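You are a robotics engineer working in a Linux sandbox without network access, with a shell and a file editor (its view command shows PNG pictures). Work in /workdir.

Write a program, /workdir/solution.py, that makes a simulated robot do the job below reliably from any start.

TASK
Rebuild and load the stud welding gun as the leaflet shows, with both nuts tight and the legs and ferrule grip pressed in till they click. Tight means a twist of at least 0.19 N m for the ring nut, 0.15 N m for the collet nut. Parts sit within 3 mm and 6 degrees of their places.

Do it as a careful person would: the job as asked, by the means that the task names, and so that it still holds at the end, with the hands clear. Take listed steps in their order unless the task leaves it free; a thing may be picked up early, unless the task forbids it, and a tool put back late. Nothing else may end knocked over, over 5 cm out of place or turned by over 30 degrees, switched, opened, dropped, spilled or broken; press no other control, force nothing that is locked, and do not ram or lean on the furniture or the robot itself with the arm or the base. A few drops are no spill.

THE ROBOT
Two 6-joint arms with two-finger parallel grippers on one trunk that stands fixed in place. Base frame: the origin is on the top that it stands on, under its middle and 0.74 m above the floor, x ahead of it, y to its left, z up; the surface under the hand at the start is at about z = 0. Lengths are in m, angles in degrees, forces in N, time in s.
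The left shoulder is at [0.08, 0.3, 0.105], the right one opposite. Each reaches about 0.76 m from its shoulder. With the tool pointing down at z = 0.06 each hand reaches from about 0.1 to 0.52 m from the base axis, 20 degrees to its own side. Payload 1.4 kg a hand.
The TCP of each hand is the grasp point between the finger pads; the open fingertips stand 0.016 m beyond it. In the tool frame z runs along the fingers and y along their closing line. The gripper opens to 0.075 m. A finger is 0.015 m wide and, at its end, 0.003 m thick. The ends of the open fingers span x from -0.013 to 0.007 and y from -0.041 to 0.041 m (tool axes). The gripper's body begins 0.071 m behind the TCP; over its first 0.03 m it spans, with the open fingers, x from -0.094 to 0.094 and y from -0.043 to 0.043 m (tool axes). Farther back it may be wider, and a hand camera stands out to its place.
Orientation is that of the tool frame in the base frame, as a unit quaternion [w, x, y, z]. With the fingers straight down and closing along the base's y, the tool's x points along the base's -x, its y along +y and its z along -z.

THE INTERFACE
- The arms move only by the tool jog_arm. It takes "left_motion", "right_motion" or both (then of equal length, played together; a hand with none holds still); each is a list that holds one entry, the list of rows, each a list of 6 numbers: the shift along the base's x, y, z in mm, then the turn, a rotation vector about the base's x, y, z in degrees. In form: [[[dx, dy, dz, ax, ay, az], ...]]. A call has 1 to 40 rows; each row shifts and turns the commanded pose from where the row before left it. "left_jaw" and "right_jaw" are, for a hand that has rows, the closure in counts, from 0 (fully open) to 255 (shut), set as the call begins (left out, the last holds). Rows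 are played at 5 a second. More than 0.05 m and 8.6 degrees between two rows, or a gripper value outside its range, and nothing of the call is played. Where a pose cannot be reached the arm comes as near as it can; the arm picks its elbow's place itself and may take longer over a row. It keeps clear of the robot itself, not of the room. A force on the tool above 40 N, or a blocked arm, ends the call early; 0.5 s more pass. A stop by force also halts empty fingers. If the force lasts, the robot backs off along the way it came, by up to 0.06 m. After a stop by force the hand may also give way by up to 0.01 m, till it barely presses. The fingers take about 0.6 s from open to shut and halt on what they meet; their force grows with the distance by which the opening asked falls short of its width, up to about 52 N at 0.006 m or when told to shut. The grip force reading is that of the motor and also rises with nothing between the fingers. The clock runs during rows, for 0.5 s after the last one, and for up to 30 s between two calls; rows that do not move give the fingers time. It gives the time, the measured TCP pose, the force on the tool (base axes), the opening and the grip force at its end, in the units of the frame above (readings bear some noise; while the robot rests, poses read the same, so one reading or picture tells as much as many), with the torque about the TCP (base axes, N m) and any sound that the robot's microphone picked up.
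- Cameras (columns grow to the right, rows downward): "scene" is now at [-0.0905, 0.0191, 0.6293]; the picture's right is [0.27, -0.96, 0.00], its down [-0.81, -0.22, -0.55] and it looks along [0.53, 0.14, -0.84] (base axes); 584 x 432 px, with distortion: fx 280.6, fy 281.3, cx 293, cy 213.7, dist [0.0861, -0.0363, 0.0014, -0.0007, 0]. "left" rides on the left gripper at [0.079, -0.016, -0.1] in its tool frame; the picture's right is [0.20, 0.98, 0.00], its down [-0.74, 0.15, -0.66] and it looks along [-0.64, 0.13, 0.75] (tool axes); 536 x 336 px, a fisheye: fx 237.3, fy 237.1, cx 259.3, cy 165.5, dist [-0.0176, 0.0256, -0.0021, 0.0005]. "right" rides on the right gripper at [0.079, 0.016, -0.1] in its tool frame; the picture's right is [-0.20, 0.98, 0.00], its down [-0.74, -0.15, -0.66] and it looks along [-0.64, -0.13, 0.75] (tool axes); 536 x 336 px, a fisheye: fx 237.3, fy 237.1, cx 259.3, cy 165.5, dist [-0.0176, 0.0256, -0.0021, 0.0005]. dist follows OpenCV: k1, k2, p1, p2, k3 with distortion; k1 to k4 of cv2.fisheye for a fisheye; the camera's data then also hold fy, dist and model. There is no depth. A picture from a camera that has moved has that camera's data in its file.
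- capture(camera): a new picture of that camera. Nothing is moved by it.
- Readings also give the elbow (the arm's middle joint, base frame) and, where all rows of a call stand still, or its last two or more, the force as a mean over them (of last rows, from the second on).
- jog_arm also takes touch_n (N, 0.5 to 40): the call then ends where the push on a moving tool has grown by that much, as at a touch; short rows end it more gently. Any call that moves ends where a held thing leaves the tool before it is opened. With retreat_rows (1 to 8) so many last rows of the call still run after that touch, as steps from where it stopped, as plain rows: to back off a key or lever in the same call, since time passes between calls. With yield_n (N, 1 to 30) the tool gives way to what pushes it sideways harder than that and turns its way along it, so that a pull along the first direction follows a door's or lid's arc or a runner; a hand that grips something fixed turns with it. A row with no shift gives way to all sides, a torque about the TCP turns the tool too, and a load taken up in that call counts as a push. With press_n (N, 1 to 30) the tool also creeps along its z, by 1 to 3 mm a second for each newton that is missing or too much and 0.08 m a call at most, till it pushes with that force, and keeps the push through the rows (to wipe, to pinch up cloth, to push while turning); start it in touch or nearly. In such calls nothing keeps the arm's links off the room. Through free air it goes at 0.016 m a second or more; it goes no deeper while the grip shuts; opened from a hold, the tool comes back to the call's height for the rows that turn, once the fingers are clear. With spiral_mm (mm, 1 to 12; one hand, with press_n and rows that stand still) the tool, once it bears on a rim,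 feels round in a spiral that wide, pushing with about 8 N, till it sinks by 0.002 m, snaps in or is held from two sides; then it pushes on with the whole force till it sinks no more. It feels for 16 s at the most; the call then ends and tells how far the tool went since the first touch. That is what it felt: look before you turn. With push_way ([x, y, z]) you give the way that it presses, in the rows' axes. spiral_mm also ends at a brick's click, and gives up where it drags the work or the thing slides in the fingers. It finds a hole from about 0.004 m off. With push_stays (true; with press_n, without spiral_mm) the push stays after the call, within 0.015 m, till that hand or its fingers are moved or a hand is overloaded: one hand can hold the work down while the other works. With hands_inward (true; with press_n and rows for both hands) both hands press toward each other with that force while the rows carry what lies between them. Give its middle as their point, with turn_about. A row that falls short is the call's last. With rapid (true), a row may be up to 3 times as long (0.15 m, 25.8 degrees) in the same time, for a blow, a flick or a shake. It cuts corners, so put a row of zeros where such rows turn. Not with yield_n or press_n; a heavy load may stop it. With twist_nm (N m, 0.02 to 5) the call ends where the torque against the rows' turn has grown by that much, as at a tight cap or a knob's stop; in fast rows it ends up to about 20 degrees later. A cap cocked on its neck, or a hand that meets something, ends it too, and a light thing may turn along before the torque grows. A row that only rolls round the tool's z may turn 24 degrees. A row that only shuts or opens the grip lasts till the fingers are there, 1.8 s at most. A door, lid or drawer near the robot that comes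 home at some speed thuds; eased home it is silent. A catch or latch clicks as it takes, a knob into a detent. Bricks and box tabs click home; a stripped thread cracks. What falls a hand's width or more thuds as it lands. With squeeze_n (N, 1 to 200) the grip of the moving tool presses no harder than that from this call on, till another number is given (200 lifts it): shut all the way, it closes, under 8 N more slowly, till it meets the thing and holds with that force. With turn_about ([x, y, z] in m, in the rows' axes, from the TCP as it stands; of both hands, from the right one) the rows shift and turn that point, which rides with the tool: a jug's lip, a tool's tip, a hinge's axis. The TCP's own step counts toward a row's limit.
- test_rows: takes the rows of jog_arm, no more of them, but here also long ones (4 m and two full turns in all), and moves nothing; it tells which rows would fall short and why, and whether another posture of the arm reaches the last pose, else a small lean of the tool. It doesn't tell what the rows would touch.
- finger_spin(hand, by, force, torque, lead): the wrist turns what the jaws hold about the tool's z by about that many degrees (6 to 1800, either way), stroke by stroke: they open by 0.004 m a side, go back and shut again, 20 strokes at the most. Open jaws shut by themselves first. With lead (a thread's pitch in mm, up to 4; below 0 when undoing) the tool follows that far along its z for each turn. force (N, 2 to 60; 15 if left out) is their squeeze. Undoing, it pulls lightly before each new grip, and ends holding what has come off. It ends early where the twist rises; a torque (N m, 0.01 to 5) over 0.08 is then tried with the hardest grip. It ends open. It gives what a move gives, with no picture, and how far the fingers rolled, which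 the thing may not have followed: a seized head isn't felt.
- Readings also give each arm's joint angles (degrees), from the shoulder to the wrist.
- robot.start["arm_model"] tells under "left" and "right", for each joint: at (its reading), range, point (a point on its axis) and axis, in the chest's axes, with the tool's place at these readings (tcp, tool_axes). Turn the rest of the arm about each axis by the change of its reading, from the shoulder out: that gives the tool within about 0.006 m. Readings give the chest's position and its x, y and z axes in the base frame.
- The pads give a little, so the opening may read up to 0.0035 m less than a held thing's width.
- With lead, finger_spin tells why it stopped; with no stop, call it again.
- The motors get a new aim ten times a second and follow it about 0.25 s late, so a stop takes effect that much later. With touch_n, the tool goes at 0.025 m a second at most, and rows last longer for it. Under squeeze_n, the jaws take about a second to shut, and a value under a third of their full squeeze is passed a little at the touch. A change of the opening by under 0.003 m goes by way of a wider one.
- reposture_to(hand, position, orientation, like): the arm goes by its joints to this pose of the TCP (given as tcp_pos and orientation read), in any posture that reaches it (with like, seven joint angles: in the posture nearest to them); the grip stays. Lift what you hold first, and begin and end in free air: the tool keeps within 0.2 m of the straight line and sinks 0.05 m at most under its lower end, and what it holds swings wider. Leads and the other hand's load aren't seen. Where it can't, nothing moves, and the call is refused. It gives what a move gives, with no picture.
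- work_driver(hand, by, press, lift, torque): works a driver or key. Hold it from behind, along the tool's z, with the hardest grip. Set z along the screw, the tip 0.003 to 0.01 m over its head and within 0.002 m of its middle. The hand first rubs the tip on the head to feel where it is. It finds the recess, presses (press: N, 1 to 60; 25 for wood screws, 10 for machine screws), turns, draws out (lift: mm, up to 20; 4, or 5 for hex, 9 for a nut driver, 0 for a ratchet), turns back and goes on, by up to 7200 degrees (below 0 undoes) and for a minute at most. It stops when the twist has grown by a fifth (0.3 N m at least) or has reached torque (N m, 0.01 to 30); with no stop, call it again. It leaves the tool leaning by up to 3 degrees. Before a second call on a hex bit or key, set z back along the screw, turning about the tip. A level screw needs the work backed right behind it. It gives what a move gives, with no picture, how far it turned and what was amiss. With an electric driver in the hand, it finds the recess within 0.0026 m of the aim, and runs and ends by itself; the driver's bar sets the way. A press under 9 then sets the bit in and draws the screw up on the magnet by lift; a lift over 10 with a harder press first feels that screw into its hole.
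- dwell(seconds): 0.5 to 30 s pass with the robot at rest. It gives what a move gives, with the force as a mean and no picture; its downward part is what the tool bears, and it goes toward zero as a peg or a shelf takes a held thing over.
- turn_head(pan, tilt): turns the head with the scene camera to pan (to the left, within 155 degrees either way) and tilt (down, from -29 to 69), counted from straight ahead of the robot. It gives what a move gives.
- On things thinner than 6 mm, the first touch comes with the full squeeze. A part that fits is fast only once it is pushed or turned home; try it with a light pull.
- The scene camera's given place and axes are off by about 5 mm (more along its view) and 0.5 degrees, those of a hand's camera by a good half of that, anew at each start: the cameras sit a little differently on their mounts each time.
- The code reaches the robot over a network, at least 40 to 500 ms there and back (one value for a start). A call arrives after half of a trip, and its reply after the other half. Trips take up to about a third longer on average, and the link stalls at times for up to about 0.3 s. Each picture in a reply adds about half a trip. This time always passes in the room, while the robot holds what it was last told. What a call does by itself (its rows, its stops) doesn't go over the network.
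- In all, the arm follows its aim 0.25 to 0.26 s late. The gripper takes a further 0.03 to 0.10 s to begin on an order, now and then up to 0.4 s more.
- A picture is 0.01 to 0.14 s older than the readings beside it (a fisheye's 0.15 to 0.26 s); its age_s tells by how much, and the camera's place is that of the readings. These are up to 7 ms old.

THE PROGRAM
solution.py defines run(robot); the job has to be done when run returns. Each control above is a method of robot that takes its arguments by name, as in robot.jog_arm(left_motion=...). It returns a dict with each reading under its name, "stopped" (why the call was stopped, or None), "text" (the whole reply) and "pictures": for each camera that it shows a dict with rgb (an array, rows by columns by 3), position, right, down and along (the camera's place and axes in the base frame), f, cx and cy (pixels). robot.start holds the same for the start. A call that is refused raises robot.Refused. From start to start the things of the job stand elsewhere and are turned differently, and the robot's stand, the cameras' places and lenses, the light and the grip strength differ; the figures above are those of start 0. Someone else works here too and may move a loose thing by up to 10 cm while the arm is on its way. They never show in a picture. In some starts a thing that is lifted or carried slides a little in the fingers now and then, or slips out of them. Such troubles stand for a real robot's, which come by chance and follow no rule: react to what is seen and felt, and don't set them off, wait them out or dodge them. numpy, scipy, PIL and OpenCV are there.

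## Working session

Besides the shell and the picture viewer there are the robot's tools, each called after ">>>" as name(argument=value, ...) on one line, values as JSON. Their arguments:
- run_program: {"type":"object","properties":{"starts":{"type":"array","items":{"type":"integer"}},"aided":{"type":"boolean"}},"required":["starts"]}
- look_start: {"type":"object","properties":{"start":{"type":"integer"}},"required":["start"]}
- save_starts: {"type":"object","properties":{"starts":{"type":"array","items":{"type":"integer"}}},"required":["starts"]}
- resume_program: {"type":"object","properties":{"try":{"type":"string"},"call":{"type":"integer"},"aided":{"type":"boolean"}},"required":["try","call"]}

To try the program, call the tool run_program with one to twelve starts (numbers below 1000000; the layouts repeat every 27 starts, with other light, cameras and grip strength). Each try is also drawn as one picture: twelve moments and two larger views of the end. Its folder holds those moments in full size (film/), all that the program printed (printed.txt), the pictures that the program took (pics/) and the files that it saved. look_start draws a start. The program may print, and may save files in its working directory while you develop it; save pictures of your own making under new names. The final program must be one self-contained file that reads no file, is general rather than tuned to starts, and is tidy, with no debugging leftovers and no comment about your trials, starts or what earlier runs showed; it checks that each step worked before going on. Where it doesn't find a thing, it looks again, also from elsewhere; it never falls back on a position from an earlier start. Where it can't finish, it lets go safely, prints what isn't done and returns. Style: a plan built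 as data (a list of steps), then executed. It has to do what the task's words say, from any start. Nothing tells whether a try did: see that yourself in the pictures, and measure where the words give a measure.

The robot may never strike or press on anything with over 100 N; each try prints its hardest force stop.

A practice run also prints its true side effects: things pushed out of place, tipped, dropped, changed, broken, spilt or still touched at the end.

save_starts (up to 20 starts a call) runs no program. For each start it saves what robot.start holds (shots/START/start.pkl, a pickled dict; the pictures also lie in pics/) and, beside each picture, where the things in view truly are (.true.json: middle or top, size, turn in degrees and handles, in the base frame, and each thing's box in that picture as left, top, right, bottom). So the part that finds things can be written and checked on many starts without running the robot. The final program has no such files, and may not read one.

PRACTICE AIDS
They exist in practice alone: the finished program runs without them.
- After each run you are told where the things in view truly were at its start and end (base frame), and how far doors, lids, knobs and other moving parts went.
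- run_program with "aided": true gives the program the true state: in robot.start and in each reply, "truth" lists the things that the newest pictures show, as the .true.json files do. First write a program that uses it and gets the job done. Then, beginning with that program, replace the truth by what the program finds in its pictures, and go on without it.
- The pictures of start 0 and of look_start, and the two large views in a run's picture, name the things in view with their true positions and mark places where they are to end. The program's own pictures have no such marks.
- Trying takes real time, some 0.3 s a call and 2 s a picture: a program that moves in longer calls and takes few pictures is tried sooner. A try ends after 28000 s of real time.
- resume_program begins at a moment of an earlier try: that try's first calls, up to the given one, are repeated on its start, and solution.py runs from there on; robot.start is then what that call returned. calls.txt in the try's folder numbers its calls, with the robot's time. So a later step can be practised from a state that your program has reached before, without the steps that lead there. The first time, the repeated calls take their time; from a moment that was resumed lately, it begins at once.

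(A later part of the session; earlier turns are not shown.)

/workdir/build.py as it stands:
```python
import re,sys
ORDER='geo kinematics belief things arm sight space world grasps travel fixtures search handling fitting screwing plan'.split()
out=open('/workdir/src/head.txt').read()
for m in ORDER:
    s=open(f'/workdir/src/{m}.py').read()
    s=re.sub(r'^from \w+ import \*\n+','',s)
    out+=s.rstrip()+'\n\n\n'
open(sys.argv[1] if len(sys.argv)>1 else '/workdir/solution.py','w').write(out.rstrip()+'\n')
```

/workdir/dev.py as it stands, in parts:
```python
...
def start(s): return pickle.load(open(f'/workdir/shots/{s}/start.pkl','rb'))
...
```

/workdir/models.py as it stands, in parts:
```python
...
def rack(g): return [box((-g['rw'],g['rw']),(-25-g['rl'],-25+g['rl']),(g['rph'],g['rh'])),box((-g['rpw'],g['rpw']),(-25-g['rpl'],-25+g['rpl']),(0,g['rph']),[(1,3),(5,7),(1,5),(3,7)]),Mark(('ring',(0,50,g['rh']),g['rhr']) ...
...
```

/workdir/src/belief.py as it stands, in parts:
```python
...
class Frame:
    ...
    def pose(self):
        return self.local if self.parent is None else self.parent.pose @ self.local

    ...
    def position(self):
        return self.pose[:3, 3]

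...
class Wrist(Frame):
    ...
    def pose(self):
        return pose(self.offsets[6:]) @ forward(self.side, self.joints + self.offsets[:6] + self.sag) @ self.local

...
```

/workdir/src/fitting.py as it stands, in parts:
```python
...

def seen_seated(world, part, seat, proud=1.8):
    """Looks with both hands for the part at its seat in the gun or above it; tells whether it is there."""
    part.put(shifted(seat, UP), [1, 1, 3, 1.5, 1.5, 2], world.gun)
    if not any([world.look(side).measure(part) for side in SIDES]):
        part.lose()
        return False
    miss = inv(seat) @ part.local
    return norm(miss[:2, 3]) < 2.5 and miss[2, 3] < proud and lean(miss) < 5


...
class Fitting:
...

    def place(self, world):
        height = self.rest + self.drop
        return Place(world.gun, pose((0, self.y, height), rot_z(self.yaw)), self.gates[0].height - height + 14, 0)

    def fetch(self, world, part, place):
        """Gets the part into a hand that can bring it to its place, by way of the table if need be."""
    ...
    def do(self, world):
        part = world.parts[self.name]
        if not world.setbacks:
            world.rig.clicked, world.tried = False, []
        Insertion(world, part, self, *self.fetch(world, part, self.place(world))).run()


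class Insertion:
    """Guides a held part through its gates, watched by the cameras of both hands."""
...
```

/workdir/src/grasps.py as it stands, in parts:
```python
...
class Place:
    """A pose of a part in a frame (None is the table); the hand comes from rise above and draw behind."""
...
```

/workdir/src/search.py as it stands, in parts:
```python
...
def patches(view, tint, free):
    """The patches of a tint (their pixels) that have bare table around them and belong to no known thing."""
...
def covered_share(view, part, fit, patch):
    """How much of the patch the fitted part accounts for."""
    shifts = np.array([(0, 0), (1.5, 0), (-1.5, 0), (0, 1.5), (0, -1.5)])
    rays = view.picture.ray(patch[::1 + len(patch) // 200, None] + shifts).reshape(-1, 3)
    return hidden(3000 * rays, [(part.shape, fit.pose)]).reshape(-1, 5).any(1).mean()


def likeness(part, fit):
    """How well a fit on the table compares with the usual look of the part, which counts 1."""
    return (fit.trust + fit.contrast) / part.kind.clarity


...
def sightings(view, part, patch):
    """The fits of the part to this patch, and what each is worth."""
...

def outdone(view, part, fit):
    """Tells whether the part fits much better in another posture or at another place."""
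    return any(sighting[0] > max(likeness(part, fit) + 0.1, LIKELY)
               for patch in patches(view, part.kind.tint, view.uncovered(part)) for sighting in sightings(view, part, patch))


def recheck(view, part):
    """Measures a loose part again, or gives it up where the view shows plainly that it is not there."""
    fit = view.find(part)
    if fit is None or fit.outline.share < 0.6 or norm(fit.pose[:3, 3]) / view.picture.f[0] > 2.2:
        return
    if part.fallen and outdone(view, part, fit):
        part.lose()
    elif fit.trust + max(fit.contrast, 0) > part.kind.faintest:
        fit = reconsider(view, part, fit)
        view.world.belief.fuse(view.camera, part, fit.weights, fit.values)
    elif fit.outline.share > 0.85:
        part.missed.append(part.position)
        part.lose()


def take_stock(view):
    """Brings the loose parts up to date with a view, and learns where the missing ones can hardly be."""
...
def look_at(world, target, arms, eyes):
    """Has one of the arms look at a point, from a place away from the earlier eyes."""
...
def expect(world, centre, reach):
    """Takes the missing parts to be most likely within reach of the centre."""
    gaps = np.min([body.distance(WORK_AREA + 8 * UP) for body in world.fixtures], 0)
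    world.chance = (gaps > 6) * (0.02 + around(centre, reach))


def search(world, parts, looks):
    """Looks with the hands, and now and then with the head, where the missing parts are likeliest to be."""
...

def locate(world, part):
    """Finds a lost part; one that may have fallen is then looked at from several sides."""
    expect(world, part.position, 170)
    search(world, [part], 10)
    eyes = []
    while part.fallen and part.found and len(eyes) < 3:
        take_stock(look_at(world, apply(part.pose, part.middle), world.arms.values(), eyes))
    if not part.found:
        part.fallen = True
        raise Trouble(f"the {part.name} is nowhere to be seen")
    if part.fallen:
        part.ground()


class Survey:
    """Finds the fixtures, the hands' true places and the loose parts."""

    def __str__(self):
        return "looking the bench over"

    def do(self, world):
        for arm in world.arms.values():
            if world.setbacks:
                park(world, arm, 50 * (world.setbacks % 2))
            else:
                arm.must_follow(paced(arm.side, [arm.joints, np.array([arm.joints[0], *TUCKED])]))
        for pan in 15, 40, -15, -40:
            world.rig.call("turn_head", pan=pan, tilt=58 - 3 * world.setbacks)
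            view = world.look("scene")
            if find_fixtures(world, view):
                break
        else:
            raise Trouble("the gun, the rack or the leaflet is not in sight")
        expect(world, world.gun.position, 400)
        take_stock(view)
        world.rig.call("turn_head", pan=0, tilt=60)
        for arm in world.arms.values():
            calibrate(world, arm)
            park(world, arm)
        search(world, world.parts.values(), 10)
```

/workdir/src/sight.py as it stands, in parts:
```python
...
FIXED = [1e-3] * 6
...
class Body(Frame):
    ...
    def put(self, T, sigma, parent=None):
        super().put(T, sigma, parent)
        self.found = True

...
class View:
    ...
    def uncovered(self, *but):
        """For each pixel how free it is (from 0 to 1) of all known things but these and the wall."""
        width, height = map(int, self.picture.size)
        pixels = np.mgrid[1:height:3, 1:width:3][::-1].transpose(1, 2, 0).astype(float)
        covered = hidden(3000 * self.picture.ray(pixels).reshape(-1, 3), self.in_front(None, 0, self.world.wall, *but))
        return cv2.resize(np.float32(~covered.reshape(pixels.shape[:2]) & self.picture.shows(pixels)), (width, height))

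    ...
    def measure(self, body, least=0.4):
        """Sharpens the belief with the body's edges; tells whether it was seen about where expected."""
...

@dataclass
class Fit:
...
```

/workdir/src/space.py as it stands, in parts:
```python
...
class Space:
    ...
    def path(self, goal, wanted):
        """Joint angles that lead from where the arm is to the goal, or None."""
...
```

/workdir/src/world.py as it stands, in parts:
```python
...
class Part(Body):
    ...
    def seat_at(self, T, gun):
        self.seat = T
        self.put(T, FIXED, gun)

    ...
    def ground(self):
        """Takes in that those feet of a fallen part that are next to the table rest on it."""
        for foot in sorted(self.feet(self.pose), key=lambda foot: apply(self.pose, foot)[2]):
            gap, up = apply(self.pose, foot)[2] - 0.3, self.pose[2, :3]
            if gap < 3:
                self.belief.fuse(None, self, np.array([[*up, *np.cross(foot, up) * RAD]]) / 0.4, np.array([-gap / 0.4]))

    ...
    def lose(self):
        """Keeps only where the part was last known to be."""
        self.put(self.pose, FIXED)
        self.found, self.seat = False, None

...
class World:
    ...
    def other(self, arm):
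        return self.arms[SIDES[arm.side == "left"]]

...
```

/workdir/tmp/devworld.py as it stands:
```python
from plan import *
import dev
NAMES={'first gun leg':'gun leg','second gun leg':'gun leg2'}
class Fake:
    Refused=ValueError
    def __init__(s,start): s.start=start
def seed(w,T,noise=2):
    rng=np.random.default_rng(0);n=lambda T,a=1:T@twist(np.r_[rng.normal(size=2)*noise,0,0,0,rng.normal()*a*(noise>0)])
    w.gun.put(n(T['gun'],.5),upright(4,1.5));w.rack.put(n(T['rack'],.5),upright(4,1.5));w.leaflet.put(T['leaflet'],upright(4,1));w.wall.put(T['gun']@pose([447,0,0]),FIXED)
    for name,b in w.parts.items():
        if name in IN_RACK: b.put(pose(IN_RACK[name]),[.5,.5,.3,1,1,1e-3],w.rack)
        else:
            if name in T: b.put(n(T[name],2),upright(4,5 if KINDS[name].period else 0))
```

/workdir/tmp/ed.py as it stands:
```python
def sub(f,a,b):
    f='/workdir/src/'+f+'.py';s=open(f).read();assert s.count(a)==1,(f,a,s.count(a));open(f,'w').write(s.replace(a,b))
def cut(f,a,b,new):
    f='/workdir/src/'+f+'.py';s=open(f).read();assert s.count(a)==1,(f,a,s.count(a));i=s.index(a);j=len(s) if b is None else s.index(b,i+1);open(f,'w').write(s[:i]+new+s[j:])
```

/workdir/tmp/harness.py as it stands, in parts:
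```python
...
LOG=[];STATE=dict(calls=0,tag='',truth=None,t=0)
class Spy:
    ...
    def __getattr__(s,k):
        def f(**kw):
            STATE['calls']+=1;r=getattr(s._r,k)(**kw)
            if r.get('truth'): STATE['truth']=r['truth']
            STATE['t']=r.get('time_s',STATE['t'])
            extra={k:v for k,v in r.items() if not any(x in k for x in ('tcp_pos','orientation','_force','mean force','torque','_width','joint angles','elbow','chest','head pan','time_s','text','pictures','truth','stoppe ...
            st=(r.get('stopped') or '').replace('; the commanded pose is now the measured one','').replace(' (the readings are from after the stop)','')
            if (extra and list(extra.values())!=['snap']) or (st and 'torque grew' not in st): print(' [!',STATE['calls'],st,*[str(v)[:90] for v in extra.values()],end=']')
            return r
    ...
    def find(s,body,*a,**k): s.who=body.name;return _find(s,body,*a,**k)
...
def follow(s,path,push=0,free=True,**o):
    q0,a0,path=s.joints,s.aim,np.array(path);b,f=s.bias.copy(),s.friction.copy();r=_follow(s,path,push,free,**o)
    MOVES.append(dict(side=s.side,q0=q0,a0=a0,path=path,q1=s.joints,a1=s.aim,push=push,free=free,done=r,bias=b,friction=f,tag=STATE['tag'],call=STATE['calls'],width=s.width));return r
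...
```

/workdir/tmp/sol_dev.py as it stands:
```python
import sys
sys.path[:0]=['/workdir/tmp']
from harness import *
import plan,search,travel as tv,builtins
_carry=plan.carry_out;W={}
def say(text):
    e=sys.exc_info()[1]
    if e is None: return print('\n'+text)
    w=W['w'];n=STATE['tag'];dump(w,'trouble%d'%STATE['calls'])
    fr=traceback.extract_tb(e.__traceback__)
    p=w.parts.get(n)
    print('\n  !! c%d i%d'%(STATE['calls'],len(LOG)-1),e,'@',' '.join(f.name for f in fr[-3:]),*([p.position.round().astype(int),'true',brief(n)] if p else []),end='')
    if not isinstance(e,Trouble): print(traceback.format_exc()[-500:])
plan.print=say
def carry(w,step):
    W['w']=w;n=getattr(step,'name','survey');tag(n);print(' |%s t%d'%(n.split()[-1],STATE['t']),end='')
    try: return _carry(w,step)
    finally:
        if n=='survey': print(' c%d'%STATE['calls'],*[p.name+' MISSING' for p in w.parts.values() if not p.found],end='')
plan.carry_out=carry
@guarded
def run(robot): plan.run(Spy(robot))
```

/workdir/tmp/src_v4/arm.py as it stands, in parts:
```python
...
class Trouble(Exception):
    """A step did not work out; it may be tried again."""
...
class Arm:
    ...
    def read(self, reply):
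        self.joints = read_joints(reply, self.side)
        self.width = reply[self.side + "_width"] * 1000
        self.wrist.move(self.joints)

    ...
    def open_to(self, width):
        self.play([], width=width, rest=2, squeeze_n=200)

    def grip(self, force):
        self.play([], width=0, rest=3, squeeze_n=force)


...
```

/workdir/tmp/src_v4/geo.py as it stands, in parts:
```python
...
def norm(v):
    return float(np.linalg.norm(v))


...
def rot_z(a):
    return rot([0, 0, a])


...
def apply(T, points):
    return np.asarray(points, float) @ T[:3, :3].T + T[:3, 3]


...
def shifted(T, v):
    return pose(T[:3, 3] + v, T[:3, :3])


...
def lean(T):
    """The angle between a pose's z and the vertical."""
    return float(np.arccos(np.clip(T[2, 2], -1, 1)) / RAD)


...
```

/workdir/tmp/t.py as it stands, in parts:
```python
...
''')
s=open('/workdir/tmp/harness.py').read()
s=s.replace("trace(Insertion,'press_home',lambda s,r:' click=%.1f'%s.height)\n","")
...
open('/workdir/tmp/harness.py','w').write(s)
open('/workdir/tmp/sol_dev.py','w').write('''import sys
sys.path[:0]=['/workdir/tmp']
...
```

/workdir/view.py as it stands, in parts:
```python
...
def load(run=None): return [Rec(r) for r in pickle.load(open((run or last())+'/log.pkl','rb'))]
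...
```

View /workdir/tmp/a.png

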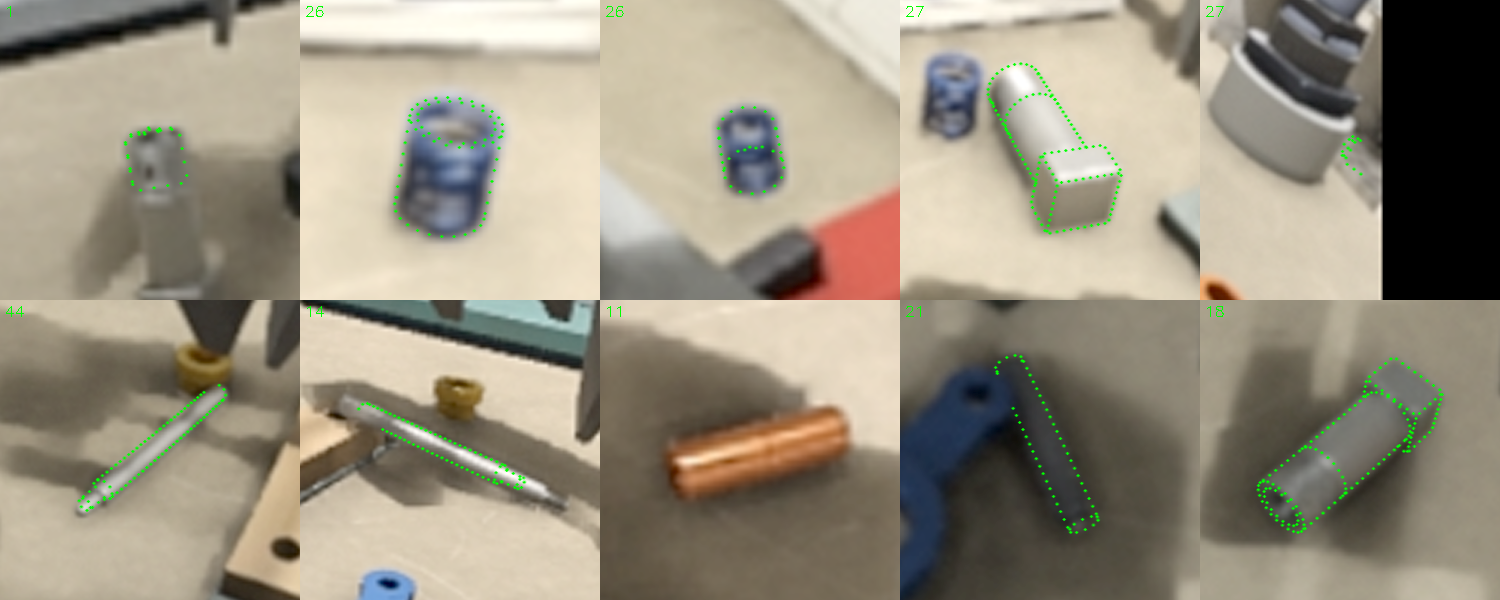

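```bash
cd /workdir && cat > tmp/e1.py <<'E'
from ed import *
cut('search','def outdone','def recheck','''def outdone(view, part, fit):
    """Tells whether a part fits much better in another posture."""
    rivals = [(worth, other) for patch in patches(view, part.kind.tint, view.uncovered(part))
              if covered_share(view, part, fit, patch) > 0.2 for worth, _, other, _ in sightings(view, part, patch)]
    return any(worth > max(likeness(part, fit) + 0.12, LIKELY)
               and norm(apply(other.pose, part.middle) - apply(fit.pose, part.middle)) < 50 for worth, other in rivals)


''')
cut('search','def locate(','class Survey','''def revisit(world, part, holder, places):
    """Looks for a part at places in the gun or the rack."""
    eyes, merits = [], np.zeros(len(places))
    for look in range(3):
        view = look_at(world, apply(holder.pose @ places[0], part.middle), world.arms.values(), eyes)
        for i, T in enumerate(places):
            part.put(T, [1, 1, 2.5, 1.5, 1.5, 2], holder)
            fit = view.find(part)
            merits[i] += 0 if fit is None else fit.merit / 3
        part.lose()
    if merits.max() > 0.45:
        part.put(places[merits.argmax()], [1, 1, 2.5, 1.5, 1.5, 2], holder)
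        view.measure(part)


def locate(world, part, haunts):
    """Finds a lost part on the table, or else at one of its haunts nearby; a fallen one is viewed from all sides."""
    last, eyes = part.position, []
    expect(world, last, 170)
    search(world, [part], 10)
    while part.fallen and part.found and len(eyes) < 3:
        take_stock(look_at(world, apply(part.pose, part.middle), world.arms.values(), eyes))
    if part.fallen and part.found:
        part.ground()
    for holder, places in haunts:
        if not part.found and norm(((holder.pose @ places[0])[:3, 3] - last)[:2]) < 30:
            revisit(world, part, holder, places)
    if not part.found:
        part.put(pose(last), FIXED)
        part.found, part.fallen = False, True
        raise Trouble(f"the {part.name} is nowhere to be seen")


''')
cut('fitting','def seen_seated','@dataclass','''def sits(part, seat, proud):
    miss = inv(seat) @ part.local
    return norm(miss[:2, 3]) < 2.5 and miss[2, 3] < proud and lean(miss) < 5


def seen_seated(world, part, seat, proud=1.8):
    """Looks with both hands for the part at its seat in the gun or above it; tells whether it is there."""
    part.put(shifted(seat, UP), [1, 1, 3, 1.5, 1.5, 2], world.gun)
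    if not any([world.look(side).measure(part) for side in SIDES]):
        part.lose()
    return part.found and sits(part, seat, proud)


''')
sub('fitting','''    def place(self, world):
        height = self.rest + self.drop
        return Place(world.gun, pose((0, self.y, height), rot_z(self.yaw)), self.gates[0].height - height + 14, 0)
''','''    def at(self, height):
        return pose((0, self.y, height), rot_z(self.yaw))

    def place(self, world):
        height = self.rest + self.drop
        return Place(world.gun, self.at(height), self.gates[0].height - height + 14, 0)

    def haunts(self, world):
        """Where else than on the table the part may be."""
        in_gun = world.gun, [self.at(height) for height in np.arange(self.rest, self.gates[0].height + 3, 7)]
        return [in_gun, (world.rack, [pose(IN_RACK[self.name])])] if self.name in IN_RACK else [in_gun]
''')
sub('fitting','''            if not part.found:
                locate(world, part)
''','''            if not part.found:
                raise Trouble(f"the {part.name} is not where it was put")
''')
sub('fitting','''        Insertion(world, part, self, *self.fetch(world, part, self.place(world))).run()
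''','''        if not part.found:
            locate(world, part, self.haunts(world))
        if part.parent is world.gun and sits(part, self.at(self.rest), 2) and world.rig.clicked >= self.click:
            part.seat_at(self.at(self.rest), world.gun)
        else:
            Insertion(world, part, self, *self.fetch(world, part, self.place(world))).run()
''')
E
./py tmp/e1.py; cat > tmp/sol_inj.py <<'E'
import sys
sys.path[:0]=['/workdir/tmp']
import sol_dev
from sol_dev import *
TODO=set();RNG=[None]
_must=Arm.must_follow
def must(s,path,**o):
    if s.load is not None and s.load.name in TODO and len(path)>10 and sys._getframe(1).f_code.co_name=='travel':
        TODO.discard(s.load.name);s.follow(path[:RNG[0].integers(1,int(len(path)*.6))]);s.open_to(s.load.kind.width+12);s.grip(20);raise Trouble('DROP')
    return _must(s,path,**o)
Arm.must_follow=must
def run(robot):
    RNG[0]=rng=np.random.default_rng(int(abs(robot.start['left_tcp_pos'][1])*1e5+abs(robot.start['right_tcp_pos'][0])*1e4))
    TODO.update(rng.choice([n for n in KINDS],3,replace=False).tolist())
    sol_dev.run(robot)
E
cp tmp/sol_inj.py solution.py; python3 - <<'E'
import re
s=open('/workdir/tmp/harness.py').read()
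s=s.replace("if (extra and list(extra.values())!=['snap'])","if (extra and list(extra.values()) not in (['snap'],['thud']))").replace("*[str(v)[:90] for v in extra.values()]","*[str(v)[-75:-20] or v for v in extra.values()]")
open('/workdir/tmp/harness.py','w').write(s)
s=open('/workdir/tmp/sol_dev.py').read()
s=s.replace("' '.join(f.name for f in fr[-3:]),","fr[-2].name,").replace("[p.position.round().astype(int),'true'","[apply(p.pose,p.middle).round().astype(int),'t%d'%lean(p.pose),'true'").replace("%(STATE['calls'],len(LOG)-1),e,","%(STATE['calls'],len(LOG)-1),str(e).replace('the '+n+' ',''),")
open('/workdir/tmp/sol_dev.py','w').write(s)
E
```

```text
(no output)
```

>>> run_program(starts=[110,124,133,147,149,151], aided=true)

```text
start 110: the program ran to its end; ended at 1869 s after 942 calls; force stops 0; side effects: none; picture: runs/037_start110/film.png
truly, at the start (base frame, m): plunge spring middle [0.215, 0.133, 0.011], turned 40.0 degrees; gun piston middle [0.524, 0.086, 0.029], turned -78.0 degrees; dust bellows middle [0.237, -0.08, 0.011], turned 41.0 degrees; stud collet middle [0.336, 0.087, 0.019], turned 54.0 degrees; long weld stud middle [0.38, -0.245, 0.029], turned -90.0 degrees; foot plate middle [0.286, -0.2, 0.006], turned 107.0 degrees; ceramic ferrule middle [0.424, -0.169, 0.008], turned 51.0 degrees; ring nut middle [0.249, 0.261, 0.008], turned -166.0 degrees; collet nut middle [0.148, 0.232, 0.008], turned 2.0 degrees; gun leg middle [0.38, -0.295, 0.063], turned -90.0 degrees; gun leg middle [0.38, -0.345, 0.063], turned -90.0 degrees; ferrule grip middle [0.357, -0.455, 0.01], turned 87.0 degrees; leaflet middle [0.478, 0.379, 0.133], turned -102.0 degrees
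truly, at the end (base frame, m): gun piston middle [0.33, 0.0, 0.141], turned -90.0 degrees; dust bellows middle [0.329, 0.0, 0.142], turned 69.0 degrees; stud collet middle [0.329, 0.0, 0.173], turned 134.0 degrees; long weld stud middle [0.329, 0.0, 0.198], turned -40.0 degrees; foot plate middle [0.286, -0.2, 0.006], turned 107.0 degrees; ceramic ferrule middle [0.424, -0.169, 0.008], turned 51.0 degrees; ring nut middle [0.33, 0.0, 0.123], turned 144.0 degrees; collet nut middle [0.329, 0.0, 0.166], turned 22.0 degrees; gun leg middle [0.33, 0.046, 0.149], turned -92.0 degrees; gun leg middle [0.68, -0.53, 0.005], turned 133.0 degrees; ferrule grip middle [0.357, -0.455, 0.01], turned 87.0 degrees; leaflet middle [0.478, 0.379, 0.133], turned -102.0 degrees
055
  !! c601 i165 DROP @ travel [ 383 -279  106] t0 true (384,-280 z20-138 t0 y-88) (380,-345 z4-122 t0 y-90)
  !! c607 i165 the right arm was stopped @ must [335  59 192] t3 true (335,61 z106-224 t6 y-28) (380,-345 z4-122 t0 y-90) SLID [-4  0 -3  0 -5  0]
  !! c619 i167 the right arm was stopped @ must [340  52 198] t4 true (341,54 z115-233 t4 y-29) (380,-345 z4-122 t0 y-90) 114:136/134/131 114:127 SLID [  1   0 -13   0   2   0]/115/115 114:115
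  !! c689 i185 does not go in @ run [326  49 174] t1 true (326,49 z115-233 t1 y-27) (380,-345 z4-122 t0 y-90) SLID [-3  0 11  0 -6  0] 114:126 SLID [ 0  0 -6  0 20  0]/120 SLID [ 2  0 -5  0  6  0]/112 SLID [-2  0 -4  0 12  0]
  !! c731 i195 sticks above its seat @ g [336  51 160] t2 true (326,41 z114-231 t16 y-26) (380,-345 z4-122 t0 y-90) SLID [  1   0 -10   0  15   0] d=92.3 seat None
  !! c755 i201 is not in its seat @ do [329  47 150] t0 true (483,103 z-1-11 t90 y117) (380,-345 z4-122 t0 y-90)
  !! c795 i218 is nowhere to be seen @ do [329  46 150] t0 true (483,103 z-1-11 t90 y117) (380,-345 z4-122 t0 y-90) d=86.2c |leg t1594
  !! c855 i237 DROP @ travel [ 389 -211  164] t2 true (330,46 z90-208 t0 y-92) (393,-212 z20-138 t0 y-68)
  !! c875 i247 is nowhere to be seen @ do [ 391 -211  164] t0 true (330,46 z90-208 t0 y-92) (633,-479 z0-11 t90 y133)
  !! c888 i251 no arm can bring to its place @ fetch [ 675 -534    5] t90 true (330,46 z90-208 t0 y-92) (680,-530 z-1-11 t90 y133)
  !! c900 i255 no arm can bring to its place @ fetch [ 675 -533    5] t90 true (330,46 z90-208 t0 y-92) (680,-530 z-1-11 t90 y133)
  !! c904 i255 no arm can bring to its place @ fetch [ 675 -533    5] t90 true (330,46 z90-208 t0 y-92) (680,-530 z-1-11 t90 y133)
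  !! c908 i255 no arm can bring to its place @ fetch [ 675 -533    5] t90 true (330,46 z90-208 t0 y-92) (680,-530 z-1-11 t90 y133)
  !! c920 i259 no arm can bring to its place @ fetch [ 675 -534    5] t90 true (330,46 z90-208 t0 y-92) (680,-530 z-1-11 t90 y133)
  !! c924 i259 no arm can bring to its place @ fetch [ 675 -534    5] t90 true (330,46 z90-208 t0 y-92) (680,-530 z-1-11 t90 y133)
  !! c928 i259 no arm can bring to its place @ fetch [ 675 -534    5] t90 true (330,46 z90-208 t0 y-92) (680,-530 z-1-11 t90 y133)
  !! c940 i263 no arm can bring to its place @ fetch [ 675 -534    5] t90 true (330,46 z90-208 t0 y-92) (680,-530 z-1-11 t90 y133)
Not done: fitting the second gun leg, fitting the foot plate, fitting the ferrule grip, fitting the ceramic ferrule.
real 1577 s cpu 297 s

start 124: the program ran to its end; ended at 700 s after 293 calls; force stops 0; side effects: none; picture: runs/037_start124/film.png
truly, at the start (base frame, m): plunge spring middle [0.228, 0.234, 0.011], turned 93.0 degrees; gun piston middle [0.068, -0.144, 0.029], turned -18.0 degrees; dust bellows middle [0.365, -0.066, 0.011], turned 15.0 degrees; stud collet middle [0.343, -0.248, 0.019], turned -88.0 degrees; long weld stud middle [0.33, -0.395, 0.029], turned -90.0 degrees; foot plate middle [0.06, -0.472, 0.006], turned 49.0 degrees; ceramic ferrule middle [0.124, -0.224, 0.008], turned 75.0 degrees; ring nut middle [0.292, -0.008, 0.008], turned -87.0 degrees; collet nut middle [0.156, -0.146, 0.008], turned 90.0 degrees; gun leg middle [0.33, -0.445, 0.063], turned -90.0 degrees; gun leg middle [0.33, -0.495, 0.063], turned -90.0 degrees; ferrule grip middle [0.392, -0.553, 0.01], turned -39.0 degrees; leaflet middle [0.518, 0.097, 0.133], turned -91.0 degrees
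truly, at the end (base frame, m): gun piston middle [0.28, -0.15, 0.141], turned 0.0 degrees; dust bellows middle [0.28, -0.15, 0.142], turned 66.0 degrees; stud collet middle [0.357, -0.25, 0.006], turned 133.0 degrees; long weld stud middle [0.33, -0.395, 0.029], turned -90.0 degrees; foot plate middle [0.06, -0.472, 0.006], turned 49.0 degrees; ceramic ferrule middle [0.124, -0.224, 0.008], turned 75.0 degrees; ring nut middle [0.28, -0.15, 0.123], turned -27.0 degrees; collet nut middle [0.156, -0.146, 0.008], turned 90.0 degrees; gun leg middle [0.33, -0.445, 0.063], turned -90.0 degrees; gun leg middle [0.33, -0.495, 0.063], turned -90.0 degrees; ferrule grip middle [0.392, -0.553, 0.01], turned -39.0 degrees
 |survey t0 c18 |spring t61 d=115.4 |piston t126 d=110.6 |nut t170 d=118.5 |nut t224 1080 0.98 |bellows t350 d=131.1 |collet t400
  !! c197 i59 DROP @ travel [ 344 -261   61] t1 true (359,-246 z-1-13 t90 y-46) [! 220 stopped in row 4 (right hand): the held thing left the tool]
  !! c220 i67 the right arm was stopped @ must [ 358 -244   14] t89 true (358,-249 z-1-13 t90 y134)
  !! c239 i74 no arm can bring to its place @ fetch [ 357 -249    6] t89 true (357,-250 z-1-13 t90 y133)
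  !! c251 i78 no arm can bring to its place @ fetch [ 357 -249    5] t89 true (357,-250 z-1-13 t90 y133)
  !! c255 i78 no arm can bring to its place @ fetch [ 357 -249    5] t89 true (357,-250 z-1-13 t90 y133)
  !! c259 i78 no arm can bring to its place @ fetch [ 357 -249    5] t89 true (357,-250 z-1-13 t90 y133)
  !! c271 i82 no arm can bring to its place @ fetch [ 356 -248    5] t90 true (357,-250 z-1-13 t90 y133)
  !! c275 i82 no arm can bring to its place @ fetch [ 356 -248    5] t90 true (357,-250 z-1-13 t90 y133)
  !! c279 i82 no arm can bring to its place @ fetch [ 356 -248    5] t90 true (357,-250 z-1-13 t90 y133)
  !! c291 i86 no arm can bring to its place @ fetch [ 356 -248    5] t90 true (357,-250 z-1-13 t90 y133)
Not done: fitting the stud collet, fitting the collet nut, tightening the collet nut, fitting the long weld stud, fitting the first gun leg, fitting the second gun leg, fitting the foot plate, fitting the ferrule grip, fitting the ceramic ferrule.
real 509 s cpu 120 s

start 133: the program ran to its end; ended at 1528 s after 688 calls; force stops 0; side effects: none; picture: runs/037_start133/film.png
truly, at the start (base frame, m): plunge spring middle [0.178, 0.034, 0.011], turned -83.0 degrees; gun piston middle [0.331, 0.173, 0.029], turned 167.0 degrees; dust bellows middle [0.339, 0.432, 0.011], turned -79.0 degrees; stud collet middle [0.42, -0.212, 0.019], turned 170.0 degrees; long weld stud middle [0.33, -0.195, 0.029], turned -90.0 degrees; foot plate middle [0.185, -0.226, 0.006], turned -39.0 degrees; ceramic ferrule middle [0.004, -0.188, 0.008], turned -159.0 degrees; ring nut middle [0.393, 0.088, 0.008], turned 114.0 degrees; collet nut middle [0.279, 0.237, 0.008], turned 22.0 degrees; gun leg middle [0.33, -0.245, 0.063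], turned -90.0 degrees; gun leg middle [0.33, -0.295, 0.063], turned -90.0 degrees; ferrule grip middle [0.403, -0.016, 0.01], turned 1.0 degrees; leaflet middle [0.483, 0.388, 0.133], turned -91.0 degrees
truly, at the end (base frame, m): gun piston middle [0.28, 0.05, 0.141], turned 179.0 degrees; dust bellows middle [0.28, 0.05, 0.142], turned -100.0 degrees; stud collet middle [0.279, 0.05, 0.173], turned -168.0 degrees; long weld stud middle [0.28, 0.05, 0.198], turned -130.0 degrees; foot plate middle [0.28, 0.05, 0.2], turned 90.0 degrees; ceramic ferrule middle [0.264, 0.001, 0.018], turned 179.0 degrees; ring nut middle [0.28, 0.05, 0.123], turned -179.0 degrees; collet nut middle [0.28, 0.05, 0.166], turned -30.0 degrees; gun leg middle [0.28, 0.096, 0.149], turned -130.0 degrees; gun leg middle [0.28, 0.004, 0.149], turned -20.0 degrees; ferrule grip middle [0.28, 0.05, 0.205], turned -30.0 degrees; leaflet middle [0.483, 0.388, 0.133], turned -91.0 degrees
 |survey t0 c15 |spring t53 d=112.0 |piston t101 d=111.7 |nut t142
  !! c81 i29 DROP @ travel [384  93 176] t8 true (351,96 z-1-29 t15 y-169) d=118.9 |nut t267 647 no 0.08 1083 0.59 |bellows t418 d=131.0 |collet t466 d=154.0 |nut t510 d=160.6 |nut t553 1086 0.48 |stud t704 192:192/181 d=173.2 seat [-0.  -0.3  2.3 -0.  -0.3]
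  !! c368 i109 is not in its seat @ do [280  52 201] t0 true (280,50 z173-223 t0 y-110) SLID [-3  0 -2  0 -9  0] d=173.9 |leg t793 114:115/114/102 d=88.8c |leg t883 114:115/114/114 d=89.2c |plate t977
  !! c492 i146 is not where it was @ take [ 183 -225    5] t0 true (188,-296 z0-11 t0 y-45)
  !! c530 i157 DROP @ travel [ 181 -146   49] t1 true (182,-149 z0-11 t0 y-2) d=194.5 |grip t1171 205:205 d=194.7c |ferrule t1225
  !! c617 i185 DROP @ travel [145  -2 520] t94 true (264,1 z8-29 t90 y179)
  !! c624 i188 is nowhere to be seen @ do [143   6 530] t0 true (264,1 z8-29 t90 y179)
  !! c633 i190 is nowhere to be seen @ do [143   6 530] t0 true (264,1 z8-29 t90 y179)
  !! c646 i194 no arm can bring to its place @ fetch [-190 -438    6] t86 true (264,1 z8-29 t90 y179)
  !! c650 i194 no arm can bring to its place @ fetch [-190 -438    6] t86 true (264,1 z8-29 t90 y179)
  !! c654 i194 no arm can bring to its place @ fetch [-190 -438    6] t86 true (264,1 z8-29 t90 y179)
  !! c666 i198 no arm can bring to its place @ fetch [-190 -438    6] t86 true (264,1 z8-29 t90 y179)
  !! c670 i198 no arm can bring to its place @ fetch [-190 -438    6] t86 true (264,1 z8-29 t90 y179)
  !! c674 i198 no arm can bring to its place @ fetch [-190 -438    6] t86 true (264,1 z8-29 t90 y179)
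  !! c686 i202 no arm can bring to its place @ fetch [-190 -438    6] t86 true (264,1 z8-29 t90 y179)
Not done: fitting the ceramic ferrule.
real 1222 s cpu 242 s

start 147: the program ran to its end; ended at 286 s after 123 calls; force stops 0; side effects: none; picture: runs/037_start147/film.png
truly, at the start (base frame, m): plunge spring middle [0.174, 0.061, 0.011], turned -152.0 degrees; gun piston middle [0.351, 0.34, 0.029], turned 38.0 degrees; dust bellows middle [0.345, 0.426, 0.011], turned -18.0 degrees; stud collet middle [0.435, 0.096, 0.019], turned 156.0 degrees; long weld stud middle [0.38, -0.095, 0.029], turned -90.0 degrees; foot plate middle [0.287, -0.245, 0.006], turned 175.0 degrees; ceramic ferrule middle [0.292, 0.029, 0.008], turned 56.0 degrees; ring nut middle [0.245, 0.465, 0.008], turned 35.0 degrees; collet nut middle [0.189, 0.131, 0.008], turned 119.0 degrees; gun leg middle [0.38, -0.145, 0.063], turned -90.0 degrees; gun leg middle [0.38, -0.195, 0.063], turned -90.0 degrees; ferrule grip middle [0.523, 0.082, 0.01], turned 97.0 degrees; leaflet middle [0.636, 0.485, 0.133], turned -98.0 degrees
truly, at the end (base frame, m): gun piston middle [0.567, 0.189, 0.01], turned -169.0 degrees; dust bellows middle [0.345, 0.426, 0.011], turned -18.0 degrees; stud collet middle [0.435, 0.096, 0.019], turned 156.0 degrees; long weld stud middle [0.38, -0.095, 0.029], turned -90.0 degrees; foot plate middle [0.287, -0.245, 0.006], turned 175.0 degrees; ceramic ferrule middle [0.292, 0.029, 0.008], turned 56.0 degrees; ring nut middle [0.245, 0.465, 0.008], turned 35.0 degrees; collet nut middle [0.189, 0.131, 0.008], turned 119.0 degrees; gun leg middle [0.38, -0.145, 0.063], turned -90.0 degrees; gun leg middle [0.38, -0.195,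 0.063], turned -90.0 degrees; ferrule grip middle [0.523, 0.082, 0.01], turned 97.0 degrees
 |survey t0 c15 |spring t52 d=113.5 |piston t92
  !! c56 i19 DROP @ travel [440 201 195] t16 true (567,189 z-1-20 t91 y-169)
  !! c65 i23 no arm can bring to its place @ fetch [564 188  10] t91 true (567,189 z-1-20 t91 y-169)
  !! c69 i23 no arm can bring to its place @ fetch [564 188  10] t91 true (567,189 z-1-20 t91 y-169)
  !! c81 i27 no arm can bring to its place @ fetch [565 188   9] t91 true (567,189 z-1-20 t91 y-169)
  !! c85 i27 no arm can bring to its place @ fetch [565 188   9] t91 true (567,189 z-1-20 t91 y-169)
  !! c89 i27 no arm can bring to its place @ fetch [565 188   9] t91 true (567,189 z-1-20 t91 y-169)
  !! c101 i31 no arm can bring to its place @ fetch [565 188   9] t91 true (567,189 z-1-20 t91 y-169)
  !! c105 i31 no arm can bring to its place @ fetch [565 188   9] t91 true (567,189 z-1-20 t91 y-169)
  !! c109 i31 no arm can bring to its place @ fetch [565 188   9] t91 true (567,189 z-1-20 t91 y-169)
  !! c121 i35 no arm can bring to its place @ fetch [565 188   9] t91 true (567,189 z-1-20 t91 y-169)
Not done: fitting the gun piston, fitting the ring nut, tightening the ring nut, fitting the dust bellows, fitting the stud collet, fitting the collet nut, tightening the collet nut, fitting the long weld stud, fitting the first gun leg, fitting the second gun leg, fitting the foot plate, fitting the ferrule grip, fitting the ceramic ferrule.
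real 211 s cpu 58 s

start 149: the program ran to its end; ended at 282 s after 118 calls; force stops 0; side effects: none; picture: runs/037_start149/film.png
truly, at the start (base frame, m): plunge spring middle [0.152, 0.125, 0.011], turned 104.0 degrees; gun piston middle [0.226, 0.306, 0.029], turned -44.0 degrees; dust bellows middle [0.328, 0.258, 0.011], turned -129.0 degrees; stud collet middle [0.329, -0.117, 0.019], turned -42.0 degrees; long weld stud middle [0.38, -0.145, 0.029], turned -90.0 degrees; foot plate middle [0.232, -0.088, 0.006], turned -7.0 degrees; ceramic ferrule middle [0.185, -0.023, 0.008], turned -165.0 degrees; ring nut middle [0.24, 0.252, 0.008], turned -91.0 degrees; collet nut middle [0.232, 0.466, 0.008], turned 163.0 degrees; gun leg middle [0.38, -0.195, 0.063], turned -90.0 degrees; gun leg middle [0.38, -0.245, 0.063], turned -90.0 degrees; ferrule grip middle [0.3, -0.347, 0.01], turned -8.0 degrees; leaflet middle [0.556, 0.392, 0.133], turned -75.0 degrees
truly, at the end (base frame, m): gun piston middle [0.203, 0.324, 0.01], turned 156.0 degrees; dust bellows middle [0.328, 0.258, 0.011], turned -129.0 degrees; stud collet middle [0.329, -0.117, 0.019], turned -42.0 degrees; long weld stud middle [0.38, -0.145, 0.029], turned -90.0 degrees; foot plate middle [0.232, -0.088, 0.006], turned -7.0 degrees; ceramic ferrule middle [0.185, -0.023, 0.008], turned -165.0 degrees; ring nut middle [0.24, 0.252, 0.008], turned -91.0 degrees; collet nut middle [0.232, 0.466, 0.008], turned 163.0 degrees; gun leg middle [0.38, -0.195, 0.063], turned -90.0 degrees; gun leg middle [0.38, -0.245, 0.063], turned -90.0 degrees; ferrule grip middle [0.3, -0.347, 0.01], turned -8.0 degrees; leaflet middle [0.556, 0.392, 0.133], turned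 -75.0 degrees
 |survey t0 c15 |spring t49 d=113.7 |piston t89
  !! c51 i19 DROP @ travel [273 289 130] t3 true (203,324 z-1-20 t91 y156)
  !! c60 i23 no arm can bring to its place @ fetch [201 327   9] t90 true (203,324 z-1-20 t91 y156)
  !! c64 i23 no arm can bring to its place @ fetch [201 327   9] t90 true (203,324 z-1-20 t91 y156)
  !! c76 i27 no arm can bring to its place @ fetch [201 327   9] t90 true (203,324 z-1-20 t91 y156)
  !! c80 i27 no arm can bring to its place @ fetch [201 327   9] t90 true (203,324 z-1-20 t91 y156)
  !! c84 i27 no arm can bring to its place @ fetch [201 327   9] t90 true (203,324 z-1-20 t91 y156)
  !! c96 i31 no arm can bring to its place @ fetch [201 327   9] t90 true (203,324 z-1-20 t91 y156)
  !! c100 i31 no arm can bring to its place @ fetch [201 327   9] t90 true (203,324 z-1-20 t91 y156)
  !! c104 i31 no arm can bring to its place @ fetch [201 327   9] t90 true (203,324 z-1-20 t91 y156)
  !! c116 i35 no arm can bring to its place @ fetch [201 327   9] t90 true (203,324 z-1-20 t91 y156)
Not done: fitting the gun piston, fitting the ring nut, tightening the ring nut, fitting the dust bellows, fitting the stud collet, fitting the collet nut, tightening the collet nut, fitting the long weld stud, fitting the first gun leg, fitting the second gun leg, fitting the foot plate, fitting the ferrule grip, fitting the ceramic ferrule.
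real 202 s cpu 45 s

start 151: the program ran to its end; ended at 371 s after 144 calls; force stops 0; side effects: none; picture: runs/037_start151/film.png
truly, at the start (base frame, m): plunge spring middle [0.228, 0.234, 0.011], turned 93.0 degrees; gun piston middle [0.068, -0.144, 0.029], turned -18.0 degrees; dust bellows middle [0.365, -0.066, 0.011], turned 15.0 degrees; stud collet middle [0.343, -0.248, 0.019], turned -88.0 degrees; long weld stud middle [0.33, -0.395, 0.029], turned -90.0 degrees; foot plate middle [0.06, -0.472, 0.006], turned 49.0 degrees; ceramic ferrule middle [0.124, -0.224, 0.008], turned 75.0 degrees; ring nut middle [0.292, -0.008, 0.008], turned -87.0 degrees; collet nut middle [0.156, -0.146, 0.008], turned 90.0 degrees; gun leg middle [0.33, -0.445, 0.063], turned -90.0 degrees; gun leg middle [0.33, -0.495, 0.063], turned -90.0 degrees; ferrule grip middle [0.392, -0.553, 0.01], turned -39.0 degrees; leaflet middle [0.518, 0.097, 0.133], turned -91.0 degrees
truly, at the end (base frame, m): gun piston middle [0.091, -0.191, 0.01], turned 30.0 degrees; dust bellows middle [0.365, -0.066, 0.011], turned 15.0 degrees; stud collet middle [0.343, -0.248, 0.019], turned -88.0 degrees; long weld stud middle [0.33, -0.395, 0.029], turned -90.0 degrees; foot plate middle [0.06, -0.472, 0.006], turned 49.0 degrees; ceramic ferrule middle [0.124, -0.224, 0.008], turned 75.0 degrees; ring nut middle [0.292, -0.008, 0.008], turned -87.0 degrees; collet nut middle [0.156, -0.146, 0.008], turned 90.0 degrees; gun leg middle [0.33, -0.445, 0.063], turned -90.0 degrees; gun leg middle [0.33, -0.495, 0.063], turned -90.0 degrees; ferrule grip middle [0.392, -0.553, 0.01], turned -39.0 degrees
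 |survey t0 c18 |spring t57 d=115.7 |piston t126
  !! c65 i21 DROP @ travel [  65 -143   83] t1 true (91,-191 z-1-20 t92 y30)
  !! c86 i27 no arm can bring to its place @ fetch [  89 -195    9] t90 true (91,-191 z-1-20 t92 y30)
  !! c90 i27 no arm can bring to its place @ fetch [  89 -195    9] t90 true (91,-191 z-1-20 t92 y30)
  !! c102 i31 no arm can bring to its place @ fetch [  89 -195    9] t90 true (91,-191 z-1-20 t92 y30)
  !! c106 i31 no arm can bring to its place @ fetch [  89 -195    9] t90 true (91,-191 z-1-20 t92 y30)
  !! c110 i31 no arm can bring to its place @ fetch [  89 -195    9] t90 true (91,-191 z-1-20 t92 y30)
  !! c122 i35 no arm can bring to its place @ fetch [  89 -195    9] t90 true (91,-191 z-1-20 t92 y30)
  !! c126 i35 no arm can bring to its place @ fetch [  89 -195    9] t90 true (91,-191 z-1-20 t92 y30)
  !! c130 i35 no arm can bring to its place @ fetch [  89 -195    9] t90 true (91,-191 z-1-20 t92 y30)
  !! c142 i39 no arm can bring to its place @ fetch [  89 -195    9] t90 true (91,-191 z-1-20 t92 y30)
Not done: fitting the gun piston, fitting the ring nut, tightening the ring nut, fitting the dust bellows, fitting the stud collet, fitting the collet nut, tightening the collet nut, fitting the long weld stud, fitting the first gun leg, fitting the second gun leg, fitting the foot plate, fitting the ferrule grip, fitting the ceramic ferrule.
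real 257 s cpu 72 s
```

```bash
cd /workdir && ls && wc -l src/* && cat build.py && ls runs | tail -20
```

```text
__pycache__
ba.py
build.py
cam.py
dev.py
kin.py
lib0.py
lib1.py
models.py
pics
py
runs
shots
solution.py
src
start0
tmp
view.py
      0 src/__pycache__
    186 src/arm.py
    159 src/belief.py
    217 src/fitting.py
    119 src/fixtures.py
    488 src/geo.py
    156 src/grasps.py
    145 src/handling.py
      5 src/head.txt
     92 src/kinematics.py
     70 src/plan.py
    129 src/screwing.py
    263 src/search.py
    155 src/sight.py
    129 src/space.py
    110 src/things.py
     80 src/travel.py
    135 src/world.py
   2638 totalwc: src/__pycache__: Is a directory
```

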